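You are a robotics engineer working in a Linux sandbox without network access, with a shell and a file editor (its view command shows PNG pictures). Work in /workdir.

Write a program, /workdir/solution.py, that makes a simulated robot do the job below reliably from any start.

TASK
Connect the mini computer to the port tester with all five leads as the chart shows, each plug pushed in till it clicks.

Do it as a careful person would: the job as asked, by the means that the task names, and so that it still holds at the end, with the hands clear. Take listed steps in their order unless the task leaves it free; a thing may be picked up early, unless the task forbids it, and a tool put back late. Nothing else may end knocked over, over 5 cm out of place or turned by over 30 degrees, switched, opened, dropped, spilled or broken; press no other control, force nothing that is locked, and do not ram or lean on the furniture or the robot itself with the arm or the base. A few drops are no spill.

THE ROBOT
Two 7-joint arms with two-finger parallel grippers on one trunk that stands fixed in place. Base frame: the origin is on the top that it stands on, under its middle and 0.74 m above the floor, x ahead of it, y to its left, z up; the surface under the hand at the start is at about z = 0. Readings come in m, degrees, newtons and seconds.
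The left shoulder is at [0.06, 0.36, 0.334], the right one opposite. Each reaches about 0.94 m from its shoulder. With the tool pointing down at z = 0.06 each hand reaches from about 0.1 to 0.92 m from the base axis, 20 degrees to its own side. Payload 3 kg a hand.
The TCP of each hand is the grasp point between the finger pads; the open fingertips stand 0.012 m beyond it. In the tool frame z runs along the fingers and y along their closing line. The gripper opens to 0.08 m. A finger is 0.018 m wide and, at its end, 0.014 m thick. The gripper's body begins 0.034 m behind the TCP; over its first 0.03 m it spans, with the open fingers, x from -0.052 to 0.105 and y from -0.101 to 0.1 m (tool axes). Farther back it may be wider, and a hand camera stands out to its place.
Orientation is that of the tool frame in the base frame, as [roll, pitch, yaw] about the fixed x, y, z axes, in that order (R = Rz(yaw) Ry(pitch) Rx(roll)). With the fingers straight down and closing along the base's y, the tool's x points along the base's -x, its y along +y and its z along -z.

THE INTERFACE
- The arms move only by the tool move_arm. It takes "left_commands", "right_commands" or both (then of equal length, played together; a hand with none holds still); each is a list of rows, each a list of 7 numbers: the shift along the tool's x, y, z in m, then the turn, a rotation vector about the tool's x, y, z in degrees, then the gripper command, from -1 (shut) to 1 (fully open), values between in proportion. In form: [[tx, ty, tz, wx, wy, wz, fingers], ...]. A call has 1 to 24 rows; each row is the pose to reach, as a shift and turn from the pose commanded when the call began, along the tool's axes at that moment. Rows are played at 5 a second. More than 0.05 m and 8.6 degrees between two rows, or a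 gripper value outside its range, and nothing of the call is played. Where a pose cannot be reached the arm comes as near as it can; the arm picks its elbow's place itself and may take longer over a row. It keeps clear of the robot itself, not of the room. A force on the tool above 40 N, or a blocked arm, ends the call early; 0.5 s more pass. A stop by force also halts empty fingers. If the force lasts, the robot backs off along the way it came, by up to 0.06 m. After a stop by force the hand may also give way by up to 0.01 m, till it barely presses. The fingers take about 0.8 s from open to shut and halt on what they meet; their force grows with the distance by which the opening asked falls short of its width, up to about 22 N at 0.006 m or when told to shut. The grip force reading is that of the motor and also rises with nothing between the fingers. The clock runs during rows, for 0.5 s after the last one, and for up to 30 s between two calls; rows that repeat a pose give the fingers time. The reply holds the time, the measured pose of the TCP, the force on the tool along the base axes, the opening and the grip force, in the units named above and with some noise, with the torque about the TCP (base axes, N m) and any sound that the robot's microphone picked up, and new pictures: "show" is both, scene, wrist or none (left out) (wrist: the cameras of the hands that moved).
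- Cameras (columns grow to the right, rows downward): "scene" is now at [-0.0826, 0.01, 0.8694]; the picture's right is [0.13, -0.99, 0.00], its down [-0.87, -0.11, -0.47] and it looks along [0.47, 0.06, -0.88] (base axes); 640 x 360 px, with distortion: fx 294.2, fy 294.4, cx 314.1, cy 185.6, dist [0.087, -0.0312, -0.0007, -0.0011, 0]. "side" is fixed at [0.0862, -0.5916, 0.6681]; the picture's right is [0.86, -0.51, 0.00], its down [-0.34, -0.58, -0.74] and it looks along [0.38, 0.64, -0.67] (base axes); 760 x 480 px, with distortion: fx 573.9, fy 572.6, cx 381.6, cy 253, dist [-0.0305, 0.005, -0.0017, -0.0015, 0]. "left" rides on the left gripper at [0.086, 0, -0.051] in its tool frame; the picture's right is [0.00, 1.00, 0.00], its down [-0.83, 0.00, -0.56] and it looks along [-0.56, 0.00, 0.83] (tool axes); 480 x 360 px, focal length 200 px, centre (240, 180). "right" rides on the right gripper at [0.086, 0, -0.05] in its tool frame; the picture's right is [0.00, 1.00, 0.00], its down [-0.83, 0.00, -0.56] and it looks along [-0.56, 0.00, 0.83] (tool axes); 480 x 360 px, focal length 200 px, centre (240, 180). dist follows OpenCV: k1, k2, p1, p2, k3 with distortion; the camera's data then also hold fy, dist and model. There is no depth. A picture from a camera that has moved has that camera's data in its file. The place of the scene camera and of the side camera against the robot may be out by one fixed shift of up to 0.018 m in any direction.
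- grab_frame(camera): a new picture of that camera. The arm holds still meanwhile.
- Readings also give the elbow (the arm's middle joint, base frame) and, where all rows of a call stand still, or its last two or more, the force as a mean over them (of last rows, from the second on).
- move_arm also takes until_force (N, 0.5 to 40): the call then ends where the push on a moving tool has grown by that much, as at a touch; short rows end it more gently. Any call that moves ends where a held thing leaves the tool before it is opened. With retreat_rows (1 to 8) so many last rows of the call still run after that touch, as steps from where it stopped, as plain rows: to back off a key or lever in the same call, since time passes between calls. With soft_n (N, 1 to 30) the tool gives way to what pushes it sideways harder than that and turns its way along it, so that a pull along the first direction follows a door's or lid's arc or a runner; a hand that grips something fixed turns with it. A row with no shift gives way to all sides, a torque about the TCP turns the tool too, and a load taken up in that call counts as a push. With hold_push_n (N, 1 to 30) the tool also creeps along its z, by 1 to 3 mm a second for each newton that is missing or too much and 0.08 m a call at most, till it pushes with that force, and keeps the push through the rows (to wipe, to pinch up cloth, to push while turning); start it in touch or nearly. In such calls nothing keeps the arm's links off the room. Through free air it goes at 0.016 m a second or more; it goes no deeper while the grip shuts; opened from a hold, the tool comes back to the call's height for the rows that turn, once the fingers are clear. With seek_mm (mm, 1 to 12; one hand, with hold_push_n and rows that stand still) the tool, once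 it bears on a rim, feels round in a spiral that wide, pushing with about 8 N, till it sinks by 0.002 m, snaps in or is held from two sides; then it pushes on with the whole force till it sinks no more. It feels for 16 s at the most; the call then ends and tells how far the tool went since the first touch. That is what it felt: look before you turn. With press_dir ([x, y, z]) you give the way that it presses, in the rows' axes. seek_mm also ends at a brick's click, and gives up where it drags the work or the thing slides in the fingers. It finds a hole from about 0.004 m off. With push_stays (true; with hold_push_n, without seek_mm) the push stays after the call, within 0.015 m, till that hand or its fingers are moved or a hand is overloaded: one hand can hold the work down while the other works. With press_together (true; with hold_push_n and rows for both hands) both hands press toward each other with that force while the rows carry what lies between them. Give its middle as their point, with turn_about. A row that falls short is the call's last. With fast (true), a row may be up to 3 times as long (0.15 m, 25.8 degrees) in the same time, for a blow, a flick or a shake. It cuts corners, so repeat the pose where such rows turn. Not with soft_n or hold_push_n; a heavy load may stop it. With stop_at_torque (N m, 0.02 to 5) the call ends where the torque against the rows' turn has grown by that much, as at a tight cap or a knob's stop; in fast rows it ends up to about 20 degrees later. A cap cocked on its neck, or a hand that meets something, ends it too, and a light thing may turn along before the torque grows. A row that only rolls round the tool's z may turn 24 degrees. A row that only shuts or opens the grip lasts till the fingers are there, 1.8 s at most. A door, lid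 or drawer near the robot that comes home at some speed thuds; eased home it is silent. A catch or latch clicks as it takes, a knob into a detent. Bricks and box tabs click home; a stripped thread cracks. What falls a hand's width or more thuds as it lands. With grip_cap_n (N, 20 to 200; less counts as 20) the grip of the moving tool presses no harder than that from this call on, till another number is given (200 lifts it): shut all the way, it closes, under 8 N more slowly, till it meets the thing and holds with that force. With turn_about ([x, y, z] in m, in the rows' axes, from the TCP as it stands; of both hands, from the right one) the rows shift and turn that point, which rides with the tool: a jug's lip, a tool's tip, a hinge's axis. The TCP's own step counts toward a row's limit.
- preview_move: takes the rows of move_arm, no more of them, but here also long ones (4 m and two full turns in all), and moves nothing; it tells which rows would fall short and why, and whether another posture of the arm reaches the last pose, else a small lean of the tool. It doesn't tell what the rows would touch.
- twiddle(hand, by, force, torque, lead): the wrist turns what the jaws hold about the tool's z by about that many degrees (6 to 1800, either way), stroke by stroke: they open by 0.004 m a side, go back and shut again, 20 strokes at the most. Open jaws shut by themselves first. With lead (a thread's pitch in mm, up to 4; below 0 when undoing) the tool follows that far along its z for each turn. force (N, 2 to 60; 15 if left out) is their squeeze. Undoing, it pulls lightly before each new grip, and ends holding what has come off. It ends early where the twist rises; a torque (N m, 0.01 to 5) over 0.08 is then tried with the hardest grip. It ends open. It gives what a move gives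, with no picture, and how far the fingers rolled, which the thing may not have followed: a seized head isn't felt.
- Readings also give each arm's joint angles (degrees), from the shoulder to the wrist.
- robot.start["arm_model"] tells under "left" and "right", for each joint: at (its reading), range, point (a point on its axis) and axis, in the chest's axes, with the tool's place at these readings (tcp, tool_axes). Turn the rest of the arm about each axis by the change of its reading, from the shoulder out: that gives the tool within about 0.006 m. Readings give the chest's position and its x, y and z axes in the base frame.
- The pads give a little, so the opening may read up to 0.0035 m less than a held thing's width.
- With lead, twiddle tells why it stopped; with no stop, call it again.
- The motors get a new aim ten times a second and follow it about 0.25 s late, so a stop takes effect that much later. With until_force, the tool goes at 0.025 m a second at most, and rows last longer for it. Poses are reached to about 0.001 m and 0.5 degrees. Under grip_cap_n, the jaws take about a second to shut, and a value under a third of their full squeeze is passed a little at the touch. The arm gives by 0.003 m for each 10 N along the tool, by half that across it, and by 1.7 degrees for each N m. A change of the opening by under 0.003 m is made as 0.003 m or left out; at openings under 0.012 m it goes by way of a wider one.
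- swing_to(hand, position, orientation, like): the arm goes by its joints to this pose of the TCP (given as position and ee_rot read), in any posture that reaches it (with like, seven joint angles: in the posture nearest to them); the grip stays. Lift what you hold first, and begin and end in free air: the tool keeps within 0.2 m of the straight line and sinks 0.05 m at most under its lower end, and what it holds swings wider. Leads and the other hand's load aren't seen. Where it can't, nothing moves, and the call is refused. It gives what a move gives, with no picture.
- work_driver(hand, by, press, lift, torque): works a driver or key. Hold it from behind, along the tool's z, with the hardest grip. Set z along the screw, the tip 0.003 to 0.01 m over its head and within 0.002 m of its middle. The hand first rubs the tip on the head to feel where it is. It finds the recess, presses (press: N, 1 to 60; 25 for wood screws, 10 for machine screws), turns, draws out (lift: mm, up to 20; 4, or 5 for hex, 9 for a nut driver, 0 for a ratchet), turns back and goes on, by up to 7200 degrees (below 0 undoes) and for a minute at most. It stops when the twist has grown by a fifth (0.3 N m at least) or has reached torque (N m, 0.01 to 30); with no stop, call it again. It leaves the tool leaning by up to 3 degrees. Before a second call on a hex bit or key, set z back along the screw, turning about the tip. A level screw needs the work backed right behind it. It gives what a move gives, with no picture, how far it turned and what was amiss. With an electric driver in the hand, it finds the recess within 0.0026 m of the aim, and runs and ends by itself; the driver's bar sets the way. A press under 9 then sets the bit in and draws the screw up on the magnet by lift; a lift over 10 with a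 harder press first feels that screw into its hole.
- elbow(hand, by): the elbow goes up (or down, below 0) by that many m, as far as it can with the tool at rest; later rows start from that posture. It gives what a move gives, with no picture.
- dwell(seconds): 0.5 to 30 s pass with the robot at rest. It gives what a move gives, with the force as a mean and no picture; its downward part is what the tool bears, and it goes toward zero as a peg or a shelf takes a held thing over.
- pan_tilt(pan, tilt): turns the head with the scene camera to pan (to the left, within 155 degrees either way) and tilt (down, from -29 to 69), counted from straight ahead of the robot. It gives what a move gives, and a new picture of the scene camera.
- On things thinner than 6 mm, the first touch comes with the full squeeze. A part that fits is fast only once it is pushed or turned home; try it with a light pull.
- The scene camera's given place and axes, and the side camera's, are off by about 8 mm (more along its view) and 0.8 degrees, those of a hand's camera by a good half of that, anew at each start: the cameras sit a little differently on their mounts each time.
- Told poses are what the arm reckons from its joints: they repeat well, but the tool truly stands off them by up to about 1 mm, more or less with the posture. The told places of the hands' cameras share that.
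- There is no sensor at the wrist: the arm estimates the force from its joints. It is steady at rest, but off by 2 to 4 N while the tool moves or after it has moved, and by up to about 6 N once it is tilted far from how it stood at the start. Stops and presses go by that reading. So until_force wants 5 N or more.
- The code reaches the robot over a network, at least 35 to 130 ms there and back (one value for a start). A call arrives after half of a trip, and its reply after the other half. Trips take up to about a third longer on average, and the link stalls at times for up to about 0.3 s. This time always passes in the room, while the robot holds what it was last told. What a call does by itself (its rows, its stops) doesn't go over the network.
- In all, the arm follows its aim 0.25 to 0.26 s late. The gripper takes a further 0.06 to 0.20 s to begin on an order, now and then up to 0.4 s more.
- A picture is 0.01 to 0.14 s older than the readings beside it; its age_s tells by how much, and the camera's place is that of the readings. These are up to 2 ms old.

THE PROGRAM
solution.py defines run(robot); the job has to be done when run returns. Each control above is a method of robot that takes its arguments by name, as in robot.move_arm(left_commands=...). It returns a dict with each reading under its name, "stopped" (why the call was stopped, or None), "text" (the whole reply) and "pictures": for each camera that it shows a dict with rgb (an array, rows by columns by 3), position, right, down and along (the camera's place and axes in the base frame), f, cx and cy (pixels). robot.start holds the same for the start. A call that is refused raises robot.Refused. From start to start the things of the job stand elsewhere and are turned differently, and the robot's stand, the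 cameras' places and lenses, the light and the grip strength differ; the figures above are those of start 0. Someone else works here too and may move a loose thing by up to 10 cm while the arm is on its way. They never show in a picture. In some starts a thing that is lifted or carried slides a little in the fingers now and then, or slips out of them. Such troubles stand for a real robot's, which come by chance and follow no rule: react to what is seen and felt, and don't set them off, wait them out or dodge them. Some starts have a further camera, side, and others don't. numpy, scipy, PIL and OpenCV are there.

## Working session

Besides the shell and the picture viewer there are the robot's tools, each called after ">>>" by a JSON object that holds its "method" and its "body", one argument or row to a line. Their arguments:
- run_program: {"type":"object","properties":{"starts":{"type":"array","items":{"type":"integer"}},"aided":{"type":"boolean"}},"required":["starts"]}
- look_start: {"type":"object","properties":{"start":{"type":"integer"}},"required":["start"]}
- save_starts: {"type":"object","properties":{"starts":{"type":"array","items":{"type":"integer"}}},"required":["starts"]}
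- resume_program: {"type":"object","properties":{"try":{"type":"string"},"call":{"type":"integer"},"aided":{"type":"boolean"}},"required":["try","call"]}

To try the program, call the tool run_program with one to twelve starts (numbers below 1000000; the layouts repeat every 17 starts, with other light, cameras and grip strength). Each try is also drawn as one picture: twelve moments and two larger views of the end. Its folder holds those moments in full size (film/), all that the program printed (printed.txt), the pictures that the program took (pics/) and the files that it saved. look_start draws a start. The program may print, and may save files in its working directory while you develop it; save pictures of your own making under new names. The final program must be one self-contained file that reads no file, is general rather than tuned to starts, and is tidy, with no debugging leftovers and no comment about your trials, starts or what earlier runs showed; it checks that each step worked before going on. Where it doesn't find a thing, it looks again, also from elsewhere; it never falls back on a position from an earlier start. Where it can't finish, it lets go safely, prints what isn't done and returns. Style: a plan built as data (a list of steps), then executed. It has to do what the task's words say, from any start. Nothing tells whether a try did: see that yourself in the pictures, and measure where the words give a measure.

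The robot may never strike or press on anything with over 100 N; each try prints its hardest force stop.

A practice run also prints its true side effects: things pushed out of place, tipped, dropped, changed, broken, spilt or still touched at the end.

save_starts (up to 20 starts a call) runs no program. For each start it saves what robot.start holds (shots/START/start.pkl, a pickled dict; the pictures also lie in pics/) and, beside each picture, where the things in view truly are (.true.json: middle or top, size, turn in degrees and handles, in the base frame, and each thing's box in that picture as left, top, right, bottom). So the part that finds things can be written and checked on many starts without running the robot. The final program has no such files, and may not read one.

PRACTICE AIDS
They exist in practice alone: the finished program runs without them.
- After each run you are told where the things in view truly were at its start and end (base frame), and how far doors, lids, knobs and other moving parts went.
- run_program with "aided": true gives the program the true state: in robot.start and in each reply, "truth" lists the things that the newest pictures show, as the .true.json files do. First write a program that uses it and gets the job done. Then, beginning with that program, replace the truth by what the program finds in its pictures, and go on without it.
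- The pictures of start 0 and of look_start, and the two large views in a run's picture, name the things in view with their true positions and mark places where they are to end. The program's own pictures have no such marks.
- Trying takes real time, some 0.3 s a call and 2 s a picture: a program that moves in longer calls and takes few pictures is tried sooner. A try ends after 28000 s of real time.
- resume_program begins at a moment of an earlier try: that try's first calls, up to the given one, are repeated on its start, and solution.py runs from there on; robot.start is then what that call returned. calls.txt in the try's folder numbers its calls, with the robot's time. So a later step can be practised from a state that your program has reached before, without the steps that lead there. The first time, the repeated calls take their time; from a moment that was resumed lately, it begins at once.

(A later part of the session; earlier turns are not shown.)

View /workdir/v/scene0.png

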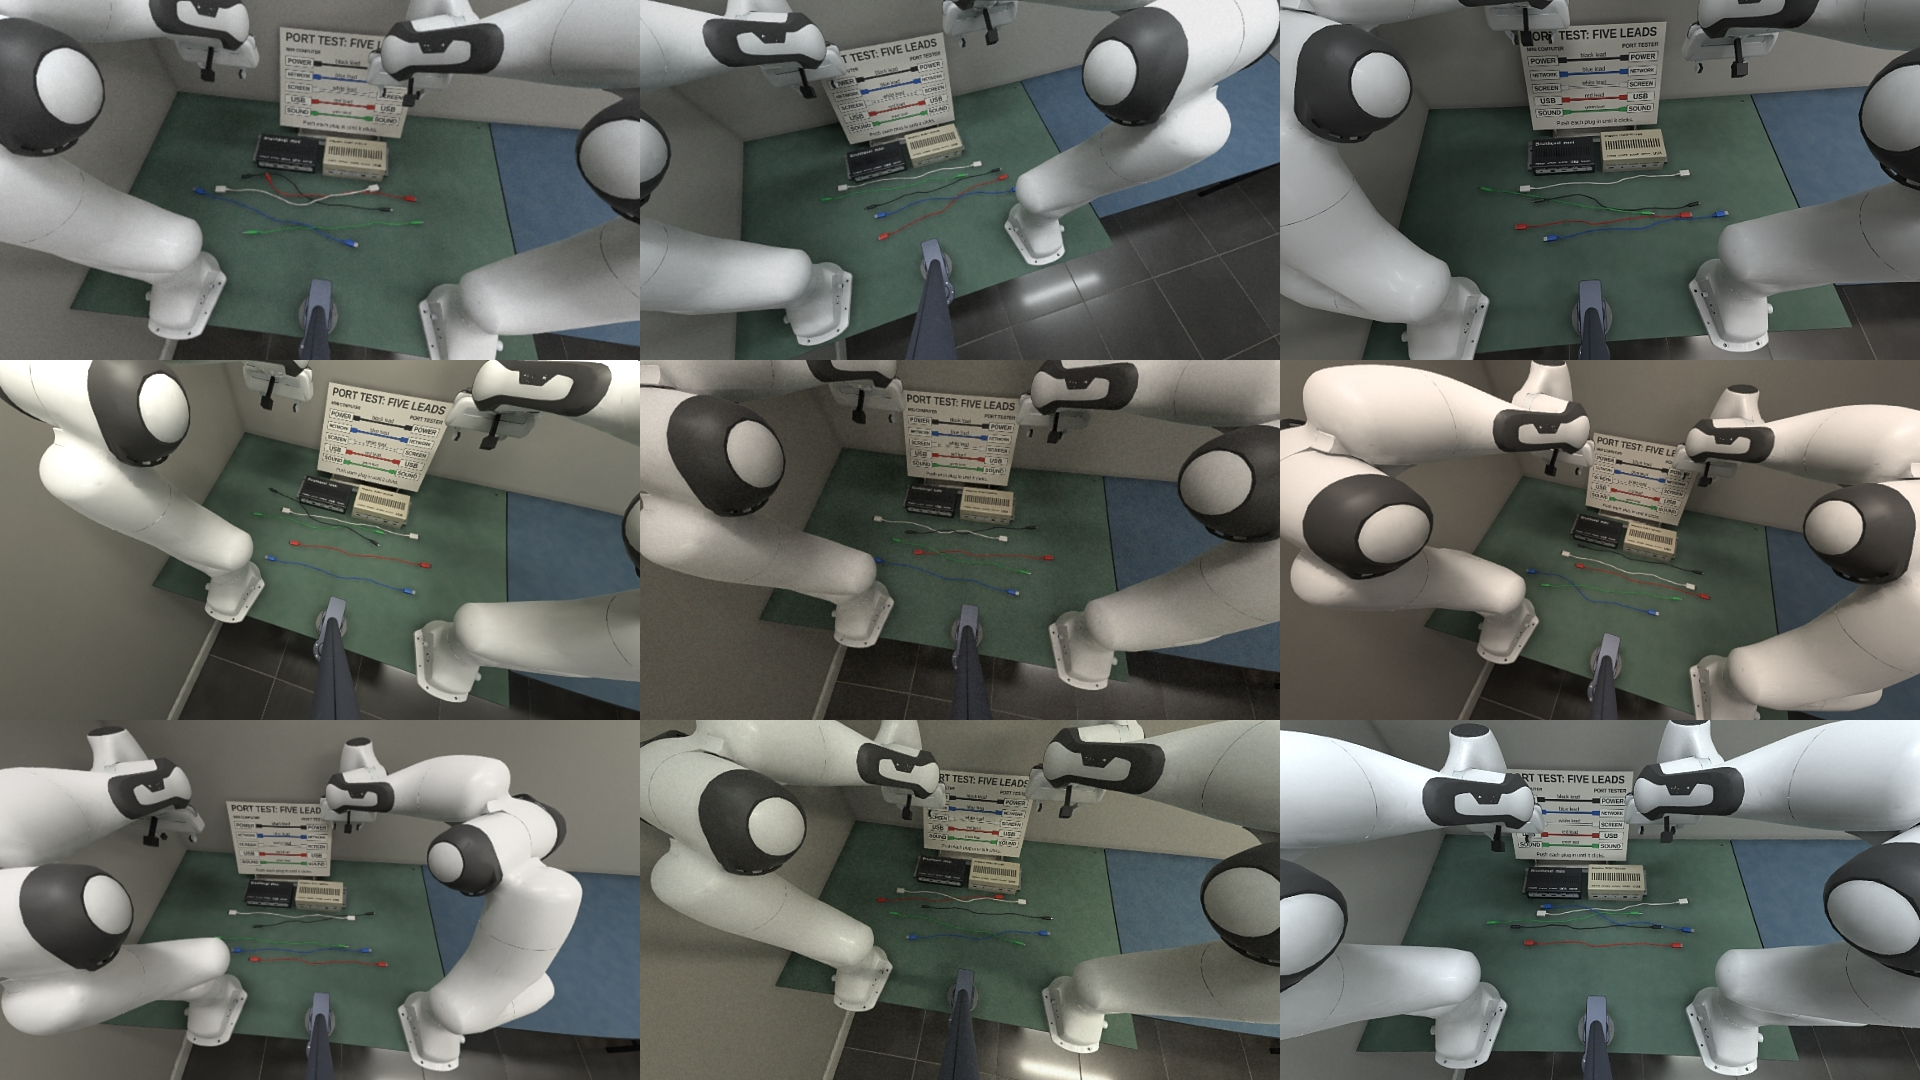

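View /workdir/v/side0.png

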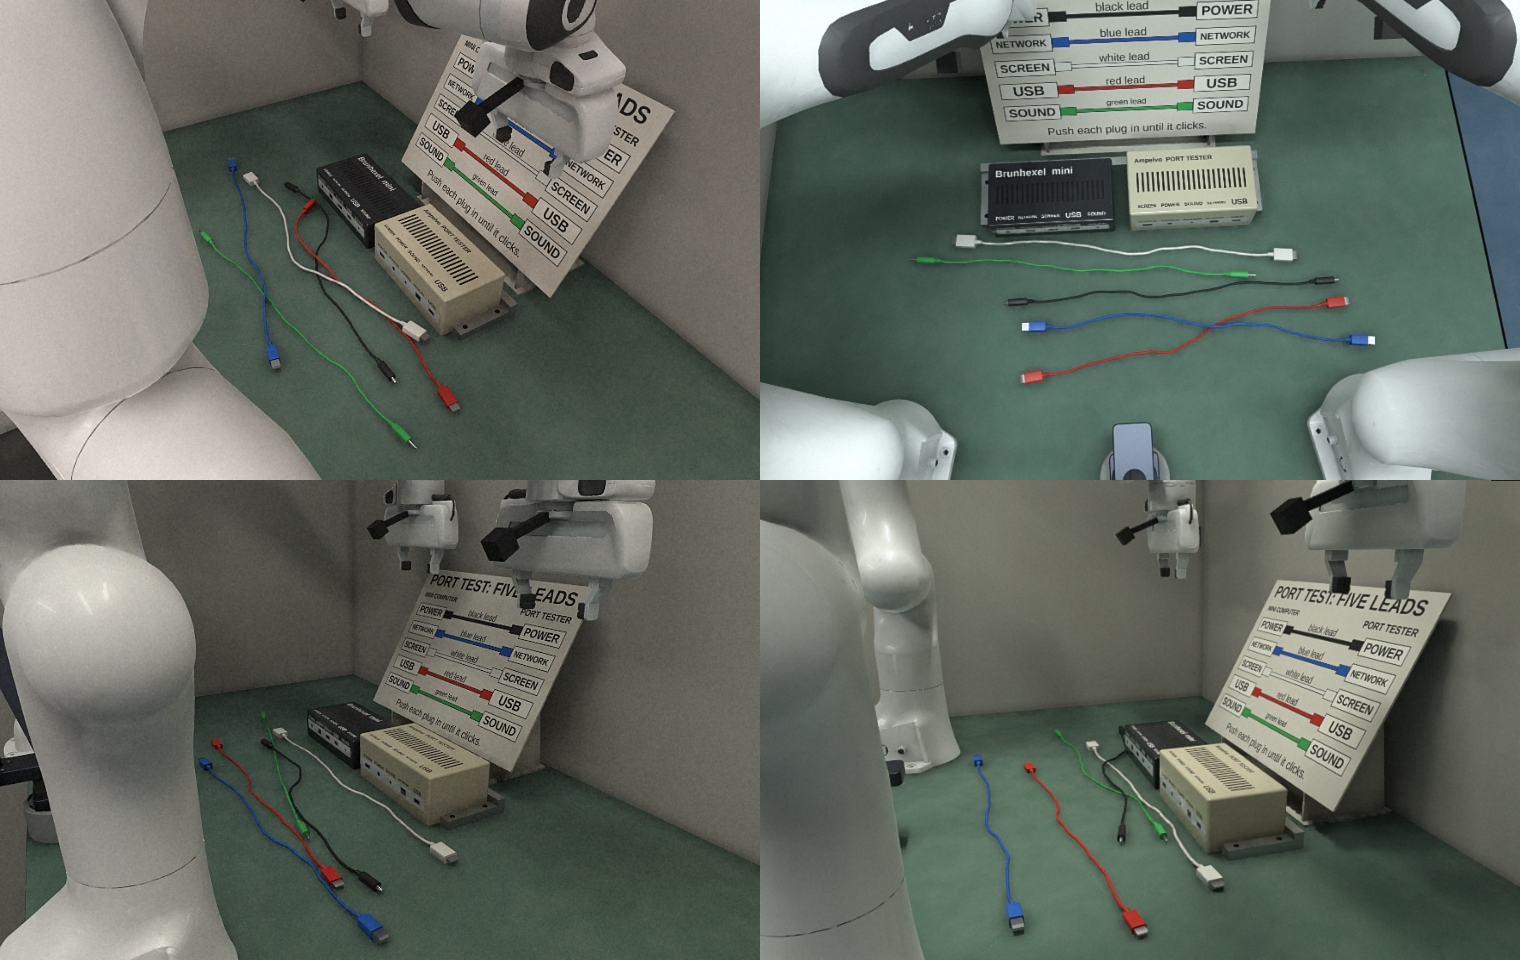

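View /workdir/v/scene9.png

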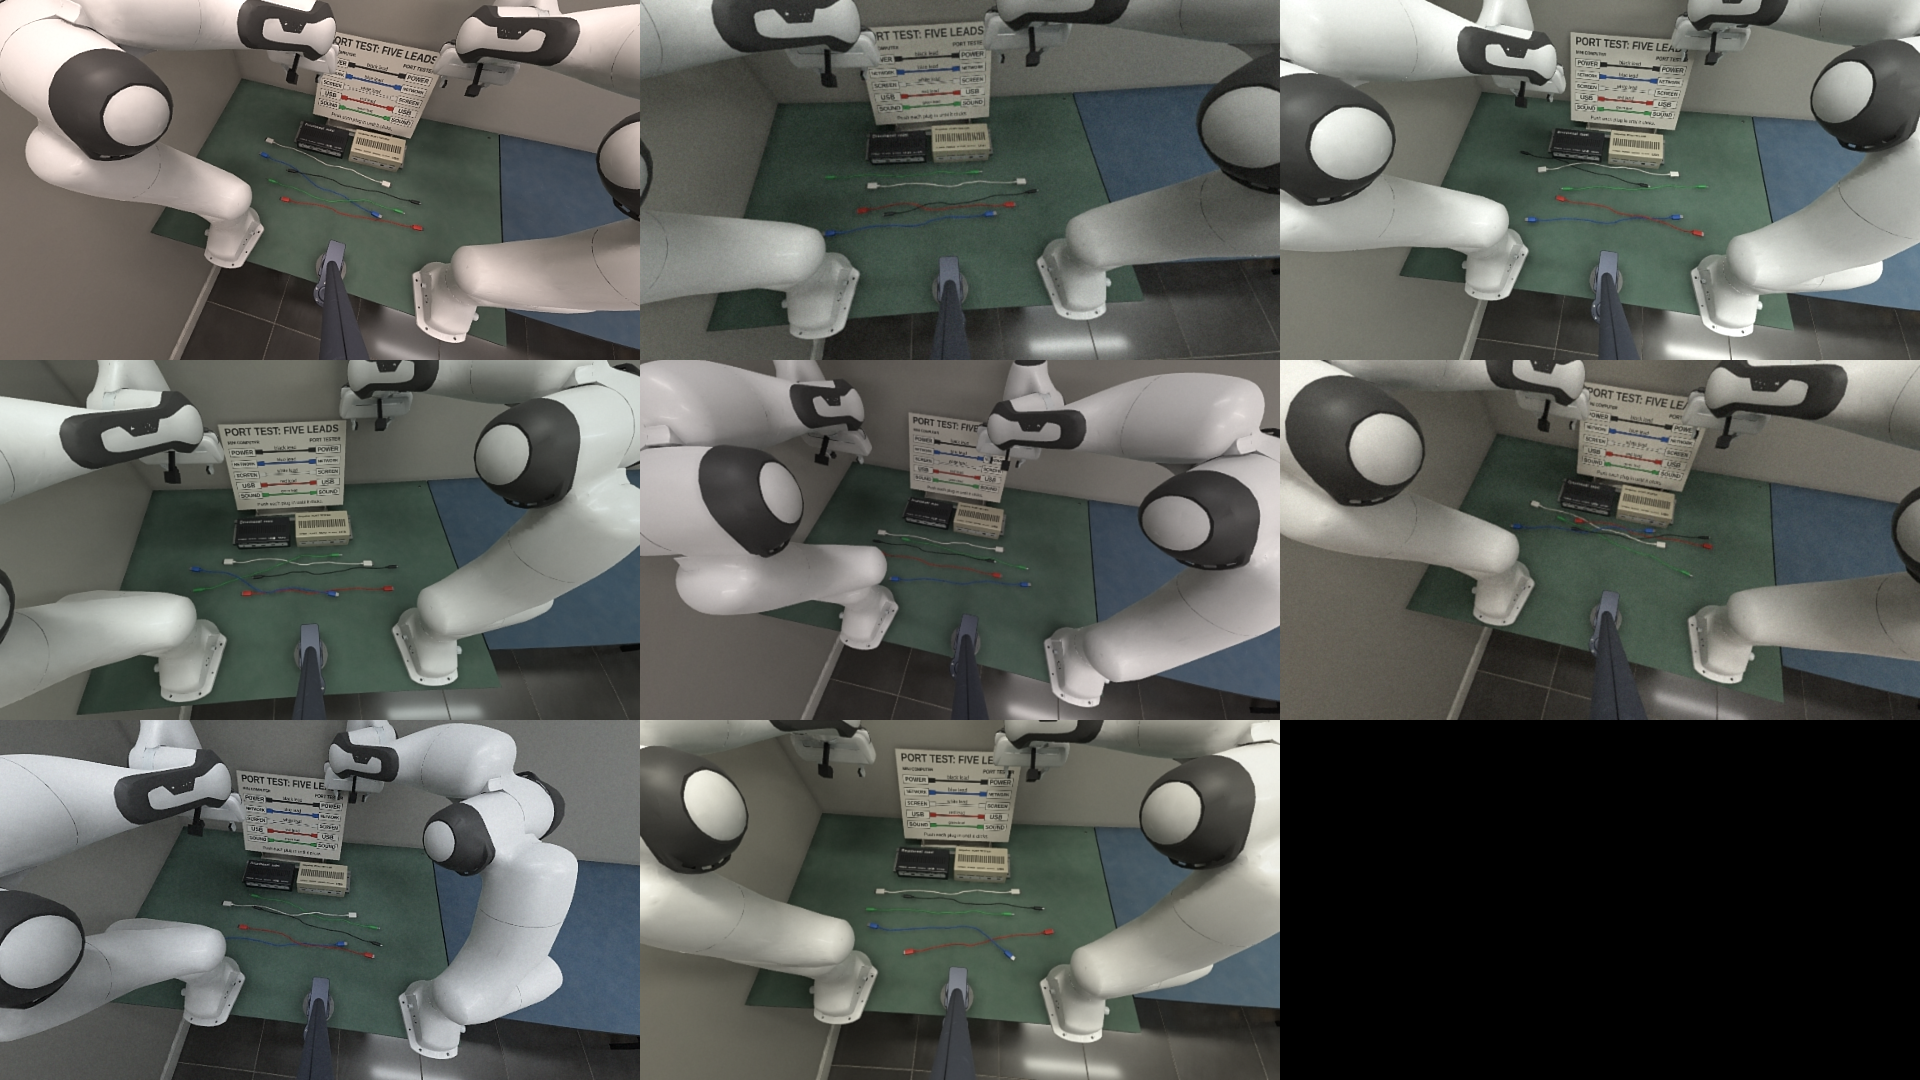

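View /workdir/v/side4.png

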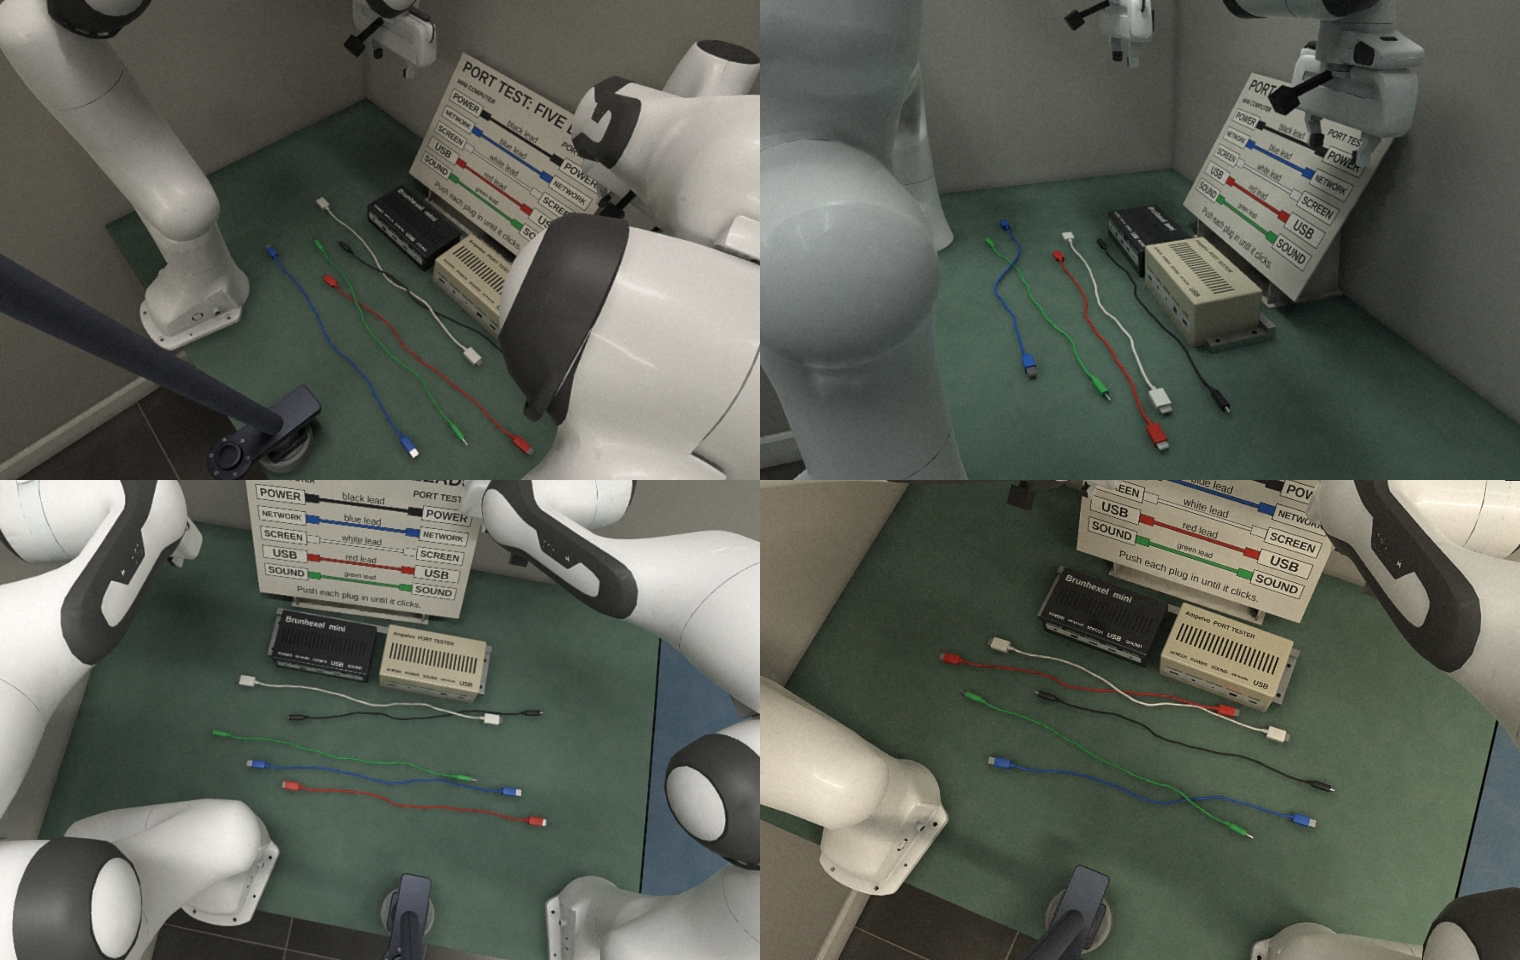

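View /workdir/v/side8.png

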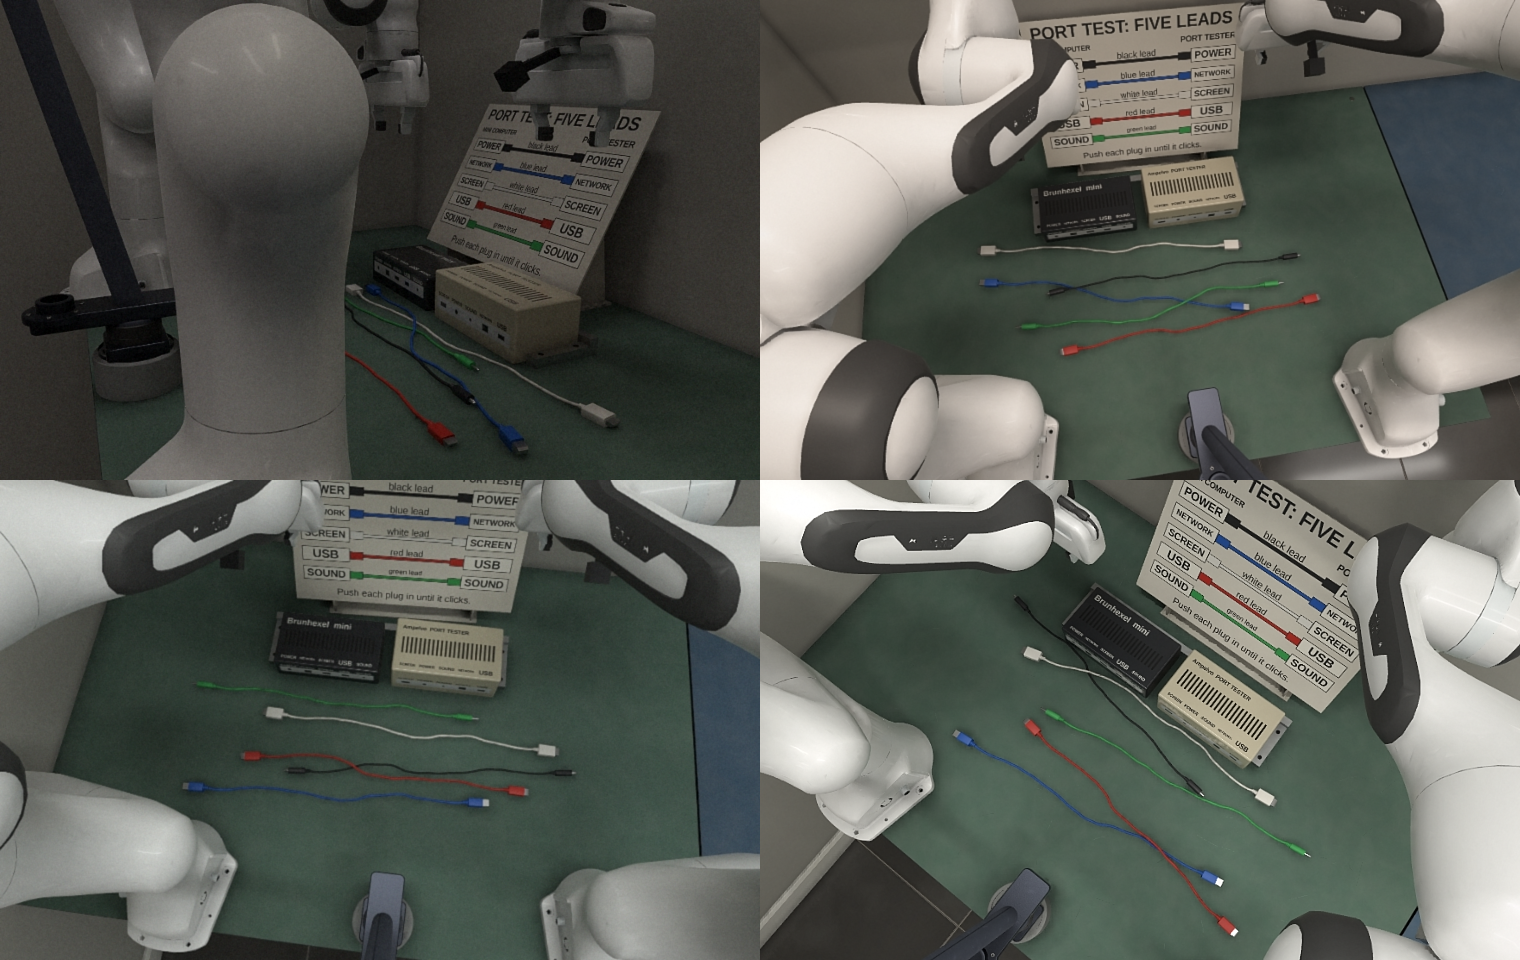

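View /workdir/v/side12.png

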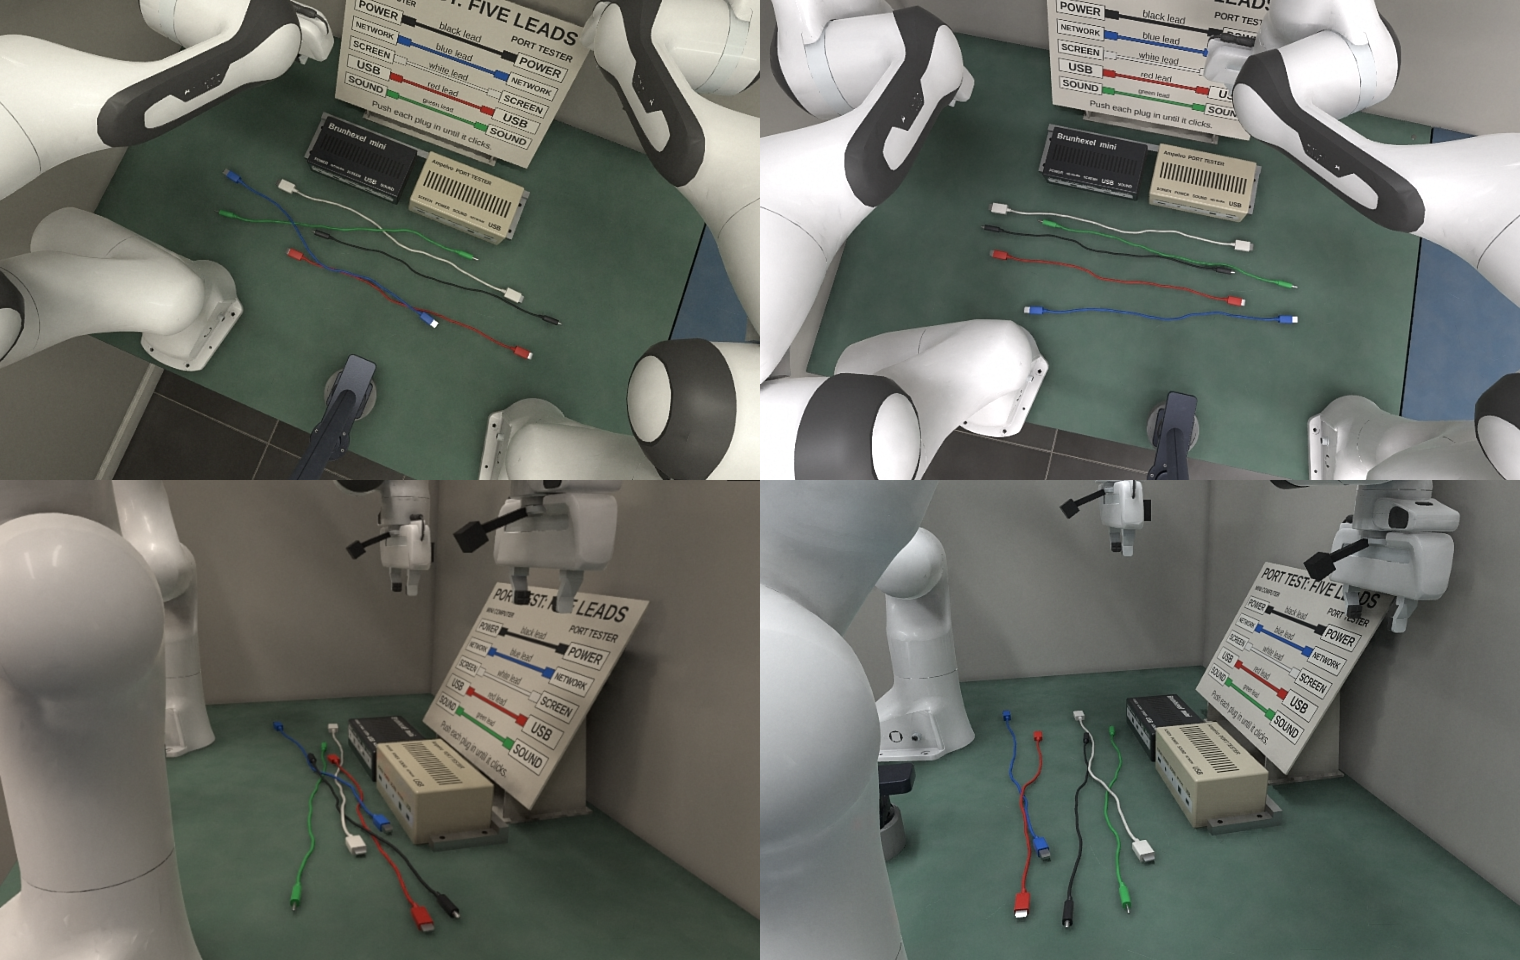

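```bash
cd /workdir; python3 -c "
import json,glob,pickle
for i in range(17):
    seen={}
    for f in glob.glob(f'/workdir/shots/{i}/pics/*.true.json'):
        for x in json.load(open(f))['things']:
            seen[(x['name'],tuple(x['centre']))]=x
    s=pickle.load(open(f'shots/{i}/start.pkl','rb'))
    print(i, s['left_position'],s['left_ee_rot'], s['right_position'],s['right_ee_rot'], s['head pan, tilt'], s['arm_model']['left']['point'][0],s['arm_model']['right']['point'][0], s['chest position'], s['pictures']['scene']['position'], s['pictures']['scene']['f'], s['pictures']['left']['f'])
    for x in seen.values():
        if 'lead' not in x['name'] and 'plug' not in x['name']: print('   ',x['name'],x['centre'],x['size'],x['yaw'],x['tilt'],x['foot_top_z'], {k:v for k,v in x.items() if k not in ('name','centre','size','yaw','tilt','foot_top_z','box')})
    print('     ',' | '.join('%s %.2f %.2f %d %d'%(x['name'][:3],x['centre'][0],x['centre'][1],x['yaw'],x['tilt']) for x in seen.values() if 'plug' in x['name']))
"
```

```text
0 [0.5618, 0.3311, 0.2884] [180.0, 0.1, 179.9] [0.5478, -0.1537, 0.2855] [-180.0, 0.0, -180.0] [7.4, 61.8] [0.06, 0.36, 0.0] [0.06, -0.36, 0.0] [-0.0001, 0.0, 0.3339] [-0.0826  0.01    0.8694] 294.2 200.4
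    wiring chart [0.663, -0.004, 0.158] [0.42, 0.145, 0.316] -90.0 0 [0.0, 0.316] {}
      bla 0.39 0.30 14 83 | bla 0.33 -0.18 -177 90 | blu 0.32 0.43 -13 90 | blu 0.21 -0.08 169 90 | whi 0.34 0.36 6 90 | whi 0.41 -0.14 -160 88 | red 0.40 0.22 -57 90 | red 0.38 -0.26 176 90 | gre 0.20 0.24 10 90 | gre 0.30 -0.28 -169 90
1 [0.5805, 0.1917, 0.2858] [-179.9, 0.0, 180.0] [0.5463, -0.2986, 0.3658] [-179.9, 0.1, 180.0] [-16.8, 66.1] [0.06, 0.36, 0.0] [0.06, -0.36, 0.0] [-0.0001, 0.0001, 0.3341] [-0.0921 -0.0205  0.8638] 245.2 200.4
    wiring chart [0.603, -0.017, 0.158] [0.42, 0.145, 0.316] -90.0 0 [0.0, 0.316] {}
      bla 0.28 0.18 1 90 | bla 0.28 -0.33 -179 90 | blu 0.23 0.15 -2 90 | blu 0.18 -0.37 174 90 | whi 0.38 0.26 -6 90 | whi 0.33 -0.26 174 90 | red 0.15 0.15 7 90 | red 0.25 -0.34 -176 90 | gre 0.35 0.33 -6 90 | gre 0.30 -0.19 174 90
2 [0.6652, 0.112, 0.3263] [-179.8, 0.0, -179.8] [0.5396, -0.3556, 0.3163] [-179.9, 0.0, -179.9] [-3.4, 61.7] [0.06, 0.36, 0.0] [0.06, -0.36, 0.0] [0.0, -0.0001, 0.334] [-0.082  -0.0046  0.8695] 299.7 200.4
    wiring chart [0.661, -0.05, 0.158] [0.42, 0.145, 0.316] -90.0 0 [0.0, 0.316] {}
      bla 0.34 0.15 7 88 | bla 0.30 -0.34 -170 90 | blu 0.22 0.11 5 90 | blu 0.26 -0.41 -174 90 | whi 0.39 0.19 3 90 | whi 0.41 -0.33 -177 90 | red 0.26 0.20 0 90 | red 0.27 -0.31 -180 90 | gre 0.40 0.32 -63 90 | gre 0.28 -0.19 -116 90
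3 [0.5606, 0.3403, 0.333] [180.0, 0.0, -179.9] [0.5772, -0.2391, 0.3328] [180.0, 0.0, -180.0] [17.0, 65.7] [0.06, 0.36, 0.0] [0.06, -0.36, 0.0] [0.0001, -0.0001, 0.334] [-0.0916  0.021   0.8643] 236.6 200.4
    wiring chart [0.664, 0.021, 0.158] [0.42, 0.145, 0.316] -89.0 0 [0.0, 0.316] {}
      bla 0.46 0.39 -9 90 | bla 0.34 -0.08 163 90 | blu 0.16 0.29 3 90 | blu 0.19 -0.23 -177 90 | whi 0.38 0.30 1 90 | whi 0.42 -0.22 -175 90 | red 0.25 0.22 7 90 | red 0.31 -0.28 -173 90 | gre 0.33 0.41 8 90 | gre 0.40 -0.10 179 90
4 [0.5503, 0.3634, 0.3476] [-180.0, 0.0, -179.9] [0.5976, -0.1583, 0.3061] [180.0, 0.0, -180.0] [9.4, 64.7] [0.06, 0.36, 0.0] [0.06, -0.36, 0.0] [0.0, -0.0002, 0.3339] [-0.0877  0.012   0.8656] 241.8 200.4
    port tester [0.491, -0.012, 0.039] [0.2, 0.11, 0.078] -90.0 0 [0.0, 0.078] {}
      bla 0.34 0.28 6 90 | bla 0.44 -0.21 -168 90 | blu 0.21 0.37 -5 90 | blu 0.16 -0.15 175 90 | whi 0.39 0.42 -2 90 | whi 0.37 -0.10 179 90 | red 0.26 0.23 6 90 | red 0.32 -0.27 -174 90 | gre 0.30 0.33 -6 90 | gre 0.24 -0.19 174 90
5 [0.4835, 0.2791, 0.3511] [-179.9, -0.1, -180.0] [0.6377, -0.1593, 0.2811] [-180.0, 0.0, 180.0] [15.7, 59.3] [0.06, 0.36, 0.0] [0.06, -0.36, 0.0] [0.0, 0.0, 0.3341] [-0.0811  0.0222  0.8729] 229.9 200.4
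    wiring chart [0.672, 0.043, 0.158] [0.42, 0.145, 0.316] -90.0 0 [0.0, 0.316] {}
      bla 0.41 0.22 1 90 | bla 0.42 -0.28 -179 90 | blu 0.24 0.38 8 90 | blu 0.21 -0.13 -178 90 | whi 0.35 0.27 0 90 | whi 0.35 -0.26 180 90 | red 0.32 0.20 1 90 | red 0.33 -0.31 -179 90 | gre 0.20 0.30 12 90 | gre 0.29 -0.21 -170 90
6 [0.4582, 0.4913, 0.3632] [180.0, 0.0, 180.0] [0.6602, -0.0497, 0.2795] [180.0, 0.0, -180.0] [4.4, 58.9] [0.06, 0.36, 0.0] [0.06, -0.36, 0.0] [-0.0, -0.0001, 0.334] [-0.0776  0.0063  0.8735] 228.9 200.4
    port tester [0.491, 0.038, 0.039] [0.2, 0.11, 0.078] -90.0 0 [0.0, 0.078] {}
      bla 0.33 0.30 12 90 | bla 0.44 -0.20 -168 90 | blu 0.22 0.35 5 90 | blu 0.27 -0.17 -175 90 | whi 0.39 0.42 2 90 | whi 0.41 -0.11 -177 88 | red 0.19 0.28 3 90 | red 0.22 -0.23 -177 90 | gre 0.27 0.45 0 90 | gre 0.28 -0.07 -180 90
7 [0.5468, 0.2428, 0.2866] [-180.0, 0.0, 180.0] [0.5415, -0.1969, 0.356] [180.0, 0.0, -180.0] [9.5, 63.5] [0.06, 0.36, 0.0] [0.06, -0.36, 0.0] [-0.0001, 0.0001, 0.334] [-0.0858  0.0124  0.8671] 233.1 200.4
    mini computer [0.491, 0.162, 0.028] [0.2, 0.11, 0.056] -90.0 0 [0.0, 0.056] {}
      bla 0.32 0.21 3 90 | bla 0.35 -0.29 -177 90 | blu 0.18 0.23 11 90 | blu 0.28 -0.28 -176 90 | whi 0.38 0.33 4 90 | whi 0.41 -0.20 -177 90 | red 0.32 0.40 10 90 | red 0.41 -0.10 -171 87 | gre 0.27 0.33 -3 90 | gre 0.22 -0.19 172 90
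8 [0.4709, 0.2509, 0.2828] [180.0, 0.1, -180.0] [0.4999, -0.1646, 0.2941] [-180.0, 0.0, -180.0] [1.3, 60.7] [0.06, 0.36, 0.0] [0.06, -0.36, 0.0] [-0.0001, -0.0001, 0.3341] [-0.0802  0.0018  0.8709] 266.8 200.4
    mini computer [0.491, 0.162, 0.028] [0.2, 0.11, 0.056] -90.0 0 [0.0, 0.056] {}
      bla 0.32 0.29 1 90 | bla 0.33 -0.21 -179 90 | blu 0.40 0.19 3 90 | blu 0.32 -0.31 170 90 | whi 0.37 0.21 0 90 | whi 0.43 -0.32 -172 90 | red 0.26 0.23 0 90 | red 0.26 -0.27 -180 90 | gre 0.33 0.38 6 90 | gre 0.38 -0.14 -179 90
9 [0.4904, 0.2357, 0.3307] [-179.9, 0.1, -180.0] [0.5881, -0.2308, 0.3156] [-180.0, -0.1, 180.0] [16.1, 65.4] [0.06, 0.36, 0.0] [0.06, -0.36, 0.0] [0.0001, -0.0001, 0.334] [-0.0908  0.0199  0.8647] 237.7 200.4
    mini computer [0.491, 0.162, 0.028] [0.2, 0.11, 0.056] -90.0 0 [0.0, 0.056] {}
      bla 0.32 0.25 5 88 | bla 0.33 -0.25 180 90 | blu 0.36 0.39 -9 90 | blu 0.23 -0.12 167 90 | whi 0.43 0.39 -7 90 | whi 0.37 -0.14 173 90 | red 0.20 0.23 4 90 | red 0.23 -0.27 -176 90 | gre 0.26 0.32 -4 90 | gre 0.27 -0.20 177 90
10 [0.5047, 0.2418, 0.3373] [180.0, 0.0, -180.0] [0.5257, -0.2128, 0.3567] [-180.0, 0.0, 179.9] [-3.2, 63.5] [0.06, 0.36, 0.0] [0.06, -0.36, 0.0] [0.0002, 0.0001, 0.334] [-0.0849 -0.0042  0.8671] 267.5 200.4
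    mini computer [0.491, 0.162, 0.028] [0.2, 0.11, 0.056] -90.0 0 [0.0, 0.056] {}
      bla 0.24 0.20 6 90 | bla 0.30 -0.30 -174 90 | blu 0.19 0.37 4 90 | blu 0.22 -0.15 -176 90 | whi 0.35 0.26 -1 90 | whi 0.34 -0.27 179 90 | red 0.26 0.28 8 90 | red 0.26 -0.22 179 90 | gre 0.39 0.41 -1 90 | gre 0.39 -0.12 179 90
11 [0.4796, 0.2816, 0.281] [179.9, 0.1, 179.9] [0.658, -0.2134, 0.3157] [-180.0, 0.0, -180.0] [6.7, 64.5] [0.06, 0.36, 0.0] [0.06, -0.36, 0.0] [0.0001, 0.0001, 0.3339] [-0.0868  0.0085  0.8659] 248.6 200.4
    mini computer [0.491, 0.162, 0.028] [0.2, 0.11, 0.056] -90.0 0 [0.0, 0.056] {}
      bla 0.44 0.38 -10 90 | bla 0.35 -0.11 173 90 | blu 0.17 0.29 6 90 | blu 0.24 -0.23 -170 90 | whi 0.37 0.29 15 90 | whi 0.42 -0.23 -174 90 | red 0.26 0.20 -8 90 | red 0.20 -0.30 175 90 | gre 0.30 0.19 8 90 | gre 0.38 -0.33 -172 90
12 [0.4606, 0.3038, 0.3386] [-180.0, 0.0, 180.0] [0.6285, -0.2195, 0.3372] [-180.0, 0.0, -180.0] [-2.7, 60.9] [0.06, 0.36, 0.0] [0.06, -0.36, 0.0] [0.0001, -0.0001, 0.334] [-0.0806 -0.0037  0.8706] 249.3 200.4
    mini computer [0.441, 0.162, 0.028] [0.2, 0.11, 0.056] -90.0 0 [0.0, 0.056] {}
      bla 0.27 0.18 3 90 | bla 0.28 -0.32 -178 90 | blu 0.31 0.41 -10 90 | blu 0.19 -0.09 166 88 | whi 0.34 0.29 -3 90 | whi 0.30 -0.23 177 90 | red 0.21 0.22 -1 90 | red 0.20 -0.29 179 90 | gre 0.23 0.39 7 90 | gre 0.34 -0.12 -179 90
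13 [0.4456, 0.5033, 0.3263] [180.0, 0.0, -180.0] [0.5604, -0.0144, 0.3089] [180.0, 0.0, -179.9] [11.7, 60.7] [0.06, 0.36, 0.0] [0.06, -0.36, 0.0] [0.0001, 0.0002, 0.334] [-0.0818  0.0163  0.8709] 224.7 200.4
    port tester [0.491, 0.038, 0.039] [0.2, 0.11, 0.078] -90.0 0 [0.0, 0.078] {}
      bla 0.31 0.45 1 90 | bla 0.33 -0.05 -178 90 | blu 0.17 0.32 10 90 | blu 0.25 -0.19 -170 90 | whi 0.36 0.45 3 90 | whi 0.39 -0.08 -177 90 | red 0.26 0.42 1 90 | red 0.27 -0.08 -179 90 | gre 0.35 0.34 -3 90 | gre 0.33 -0.18 177 90
14 [0.496, 0.2678, 0.3051] [180.0, 0.0, -179.9] [0.5251, -0.1857, 0.3199] [180.0, 0.0, 180.0] [13.2, 66.5] [0.06, 0.36, 0.0] [0.06, -0.36, 0.0] [0.0001, 0.0, 0.334] [-0.0917  0.016   0.8633] 243.4 200.4
    wiring chart [0.602, 0.02, 0.158] [0.42, 0.145, 0.316] -90.0 0 [0.0, 0.316] {}
      bla 0.30 0.19 1 88 | bla 0.38 -0.31 -171 90 | blu 0.26 0.41 10 90 | blu 0.36 -0.10 -171 89 | whi 0.38 0.37 -7 90 | whi 0.31 -0.15 -177 90 | red 0.34 0.18 6 87 | red 0.34 -0.32 180 90 | gre 0.34 0.26 -12 90 | gre 0.22 -0.25 167 90
15 [0.4299, 0.3582, 0.3504] [180.0, 0.0, 180.0] [0.6919, -0.0394, 0.2849] [-180.0, 0.0, -180.0] [6.9, 61.8] [0.06, 0.36, 0.0] [0.06, -0.36, 0.0] [0.0001, -0.0001, 0.334] [-0.0826  0.0094  0.8694] 236.7 200.4
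    wiring chart [0.667, 0.182, 0.158] [0.42, 0.145, 0.316] -91.0 0 [0.0, 0.316] {}
      bla 0.34 0.29 -11 90 | bla 0.24 -0.20 169 90 | blu 0.20 0.45 2 90 | blu 0.23 -0.07 -170 90 | whi 0.34 0.42 0 90 | whi 0.35 -0.10 -174 90 | red 0.25 0.33 -3 90 | red 0.20 -0.17 173 90 | gre 0.40 0.32 -9 90 | gre 0.31 -0.19 176 90
16 [0.5701, 0.364, 0.3504] [180.0, 0.0, 180.0] [0.6204, -0.1634, 0.3295] [180.0, 0.0, -180.0] [4.2, 64.8] [0.06, 0.36, 0.0] [0.06, -0.36, 0.0] [-0.0001, -0.0, 0.334] [-0.0871  0.0053  0.8655] 252.5 200.4
    wiring chart [0.668, 0.04, 0.158] [0.42, 0.145, 0.316] -89.0 0 [0.0, 0.316] {}
      bla 0.35 0.21 -2 90 | bla 0.33 -0.29 178 90 | blu 0.22 0.32 -11 90 | blu 0.15 -0.17 140 88 | whi 0.36 0.32 4 90 | whi 0.40 -0.20 -176 90 | red 0.14 0.18 12 90 | red 0.24 -0.32 -168 90 | gre 0.29 0.35 2 90 | gre 0.30 -0.18 -178 90
```

```bash
cd /workdir; mkdir -p dev; cat > dev/base.py <<'EOF'
import time, pickle
import numpy as np, cv2
from scipy.spatial.transform import Rotation as Rot

def down(yaw=0.0, lean=0.0):
    """tool pointing down, 'forward' (-x tool) along heading yaw, fingers leaning forward by lean"""
    R0 = np.array([[-1., 0, 0], [0, 1, 0], [0, 0, -1]])
    return Rot.from_euler('z', yaw, degrees=True).as_matrix() @ Rot.from_euler('y', -lean, degrees=True).as_matrix() @ R0

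class Bot:
    def __init__(s, robot):
        s.r = robot; s.last = robot.start; s.grip = {'left': 1.0, 'right': 1.0}; s.log = []
    def pose(s, h):
        return np.array(s.last[h + '_position']), Rot.from_euler('xyz', s.last[h + '_ee_rot'], degrees=True).as_matrix()
    def rows(s, h, p, R, step=0.04, ang=8.0, n=None):
        p0, R0 = s.pose(h)
        d = R0.T @ (np.array(p) - p0); w = Rot.from_matrix(R0.T @ R).as_rotvec(degrees=True)
        n = n or max(1, int(np.ceil(max(np.linalg.norm(d) / step, np.linalg.norm(w) / ang))))
        return [[*(d * k / n), *(w * k / n), s.grip[h]] for k in range(1, n + 1)]
    def go(s, h, p, R, step=0.04, ang=8.0, **kw):
        while True:
            rows = s.rows(h, p, R, step, ang)
            s.last = s.r.move_arm(**{h + '_commands': [list(map(float, r)) for r in rows[:24]]}, **kw)
            if len(rows) <= 24 or s.last['stopped']: break
        p1, R1 = s.pose(h)
        print(h, 'go', np.round(p, 4), 'err', np.round((p1 - p) * 1000, 1), round(float(np.degrees(Rot.from_matrix(R1.T @ R).magnitude())), 2), s.last['stopped'], s.last[h + '_contact_force'], s.last['clock'])
        return s.last
    def width(s, h, w, n=5, **kw):
        s.grip[h] = float(np.clip(w / 0.04 - 1, -1, 1))
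        s.last = s.r.move_arm(**{h + '_commands': [[0, 0, 0, 0, 0, 0, s.grip[h]]] * n}, **kw)
        print(h, 'width', w, s.last[h + '_gripper_width'], s.last[h + '_gripper_force'])
        return s.last
    def snap(s, cam, tag=''):
        r = s.r.grab_frame(camera=cam)
        s.log.append(dict(tag=tag, cam=cam, reply={k: v for k, v in r.items()}, last={k: v for k, v in s.last.items() if k != 'pictures'}))
        return r
    def save(s):
        pickle.dump(s.log, open('log.pkl', 'wb'))
EOF
cat dev/base.py > solution.py; cat >> solution.py <<'EOF'

def run(robot):
    b = Bot(robot)
    t = time.time()
    b.go('left', [0.35, 0.40, 0.25], down())
    print(b.last['text'])
    b.go('right', [0.33, -0.15, 0.25], down())
    r = b.snap('right', 'high'); print(r['text'], r.keys())
    b.snap('scene')
    b.go('right', [0.36, -0.11, 0.12], down()); b.snap('right')
    b.go('right', [0.38, -0.11, 0.05], down()); b.snap('right')
    b.width('right', 0.02); b.snap('right')
    b.width('right', 0.0); b.snap('right')
    b.width('right', 0.08)
    b.go('right', [0.39, -0.11, 0.07], down(0, 20)); b.snap('right'); b.snap('side')
    b.go('right', [0.41, -0.06, 0.07], down(0, 25)); b.snap('right')
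    b.go('right', [0.41, -0.16, 0.07], down(0, 25)); b.snap('right')
    b.go('right', [0.36, -0.16, 0.12], down(0, 0))
    b.go('right', [0.38, -0.259, 0.08], down(-90, 0)); b.snap('right')
    b.go('right', [0.38, -0.259, 0.03], down(-90, 0)); b.snap('right'); b.snap('side')
    b.go('right', [0.33, -0.3, 0.2], down(0, 0))
    b.go('left', [0.33, 0.11, 0.2], down()); b.snap('left')
    b.go('left', [0.38, 0.11, 0.05], down()); b.snap('left')
    b.go('left', [0.41, 0.16, 0.07], down(0, 25)); b.snap('left')
    b.go('left', [0.41, 0.06, 0.07], down(0, 25)); b.snap('left')
    b.go('left', [0.33, 0.3, 0.2], down())
    print(robot.preview_move(left_commands=b.rows('left', [0.19, 0.37, 0.015], down(90), n=4))['text'])
    print('real', time.time() - t)
    b.save()
EOF
```

```text
(no output)
```

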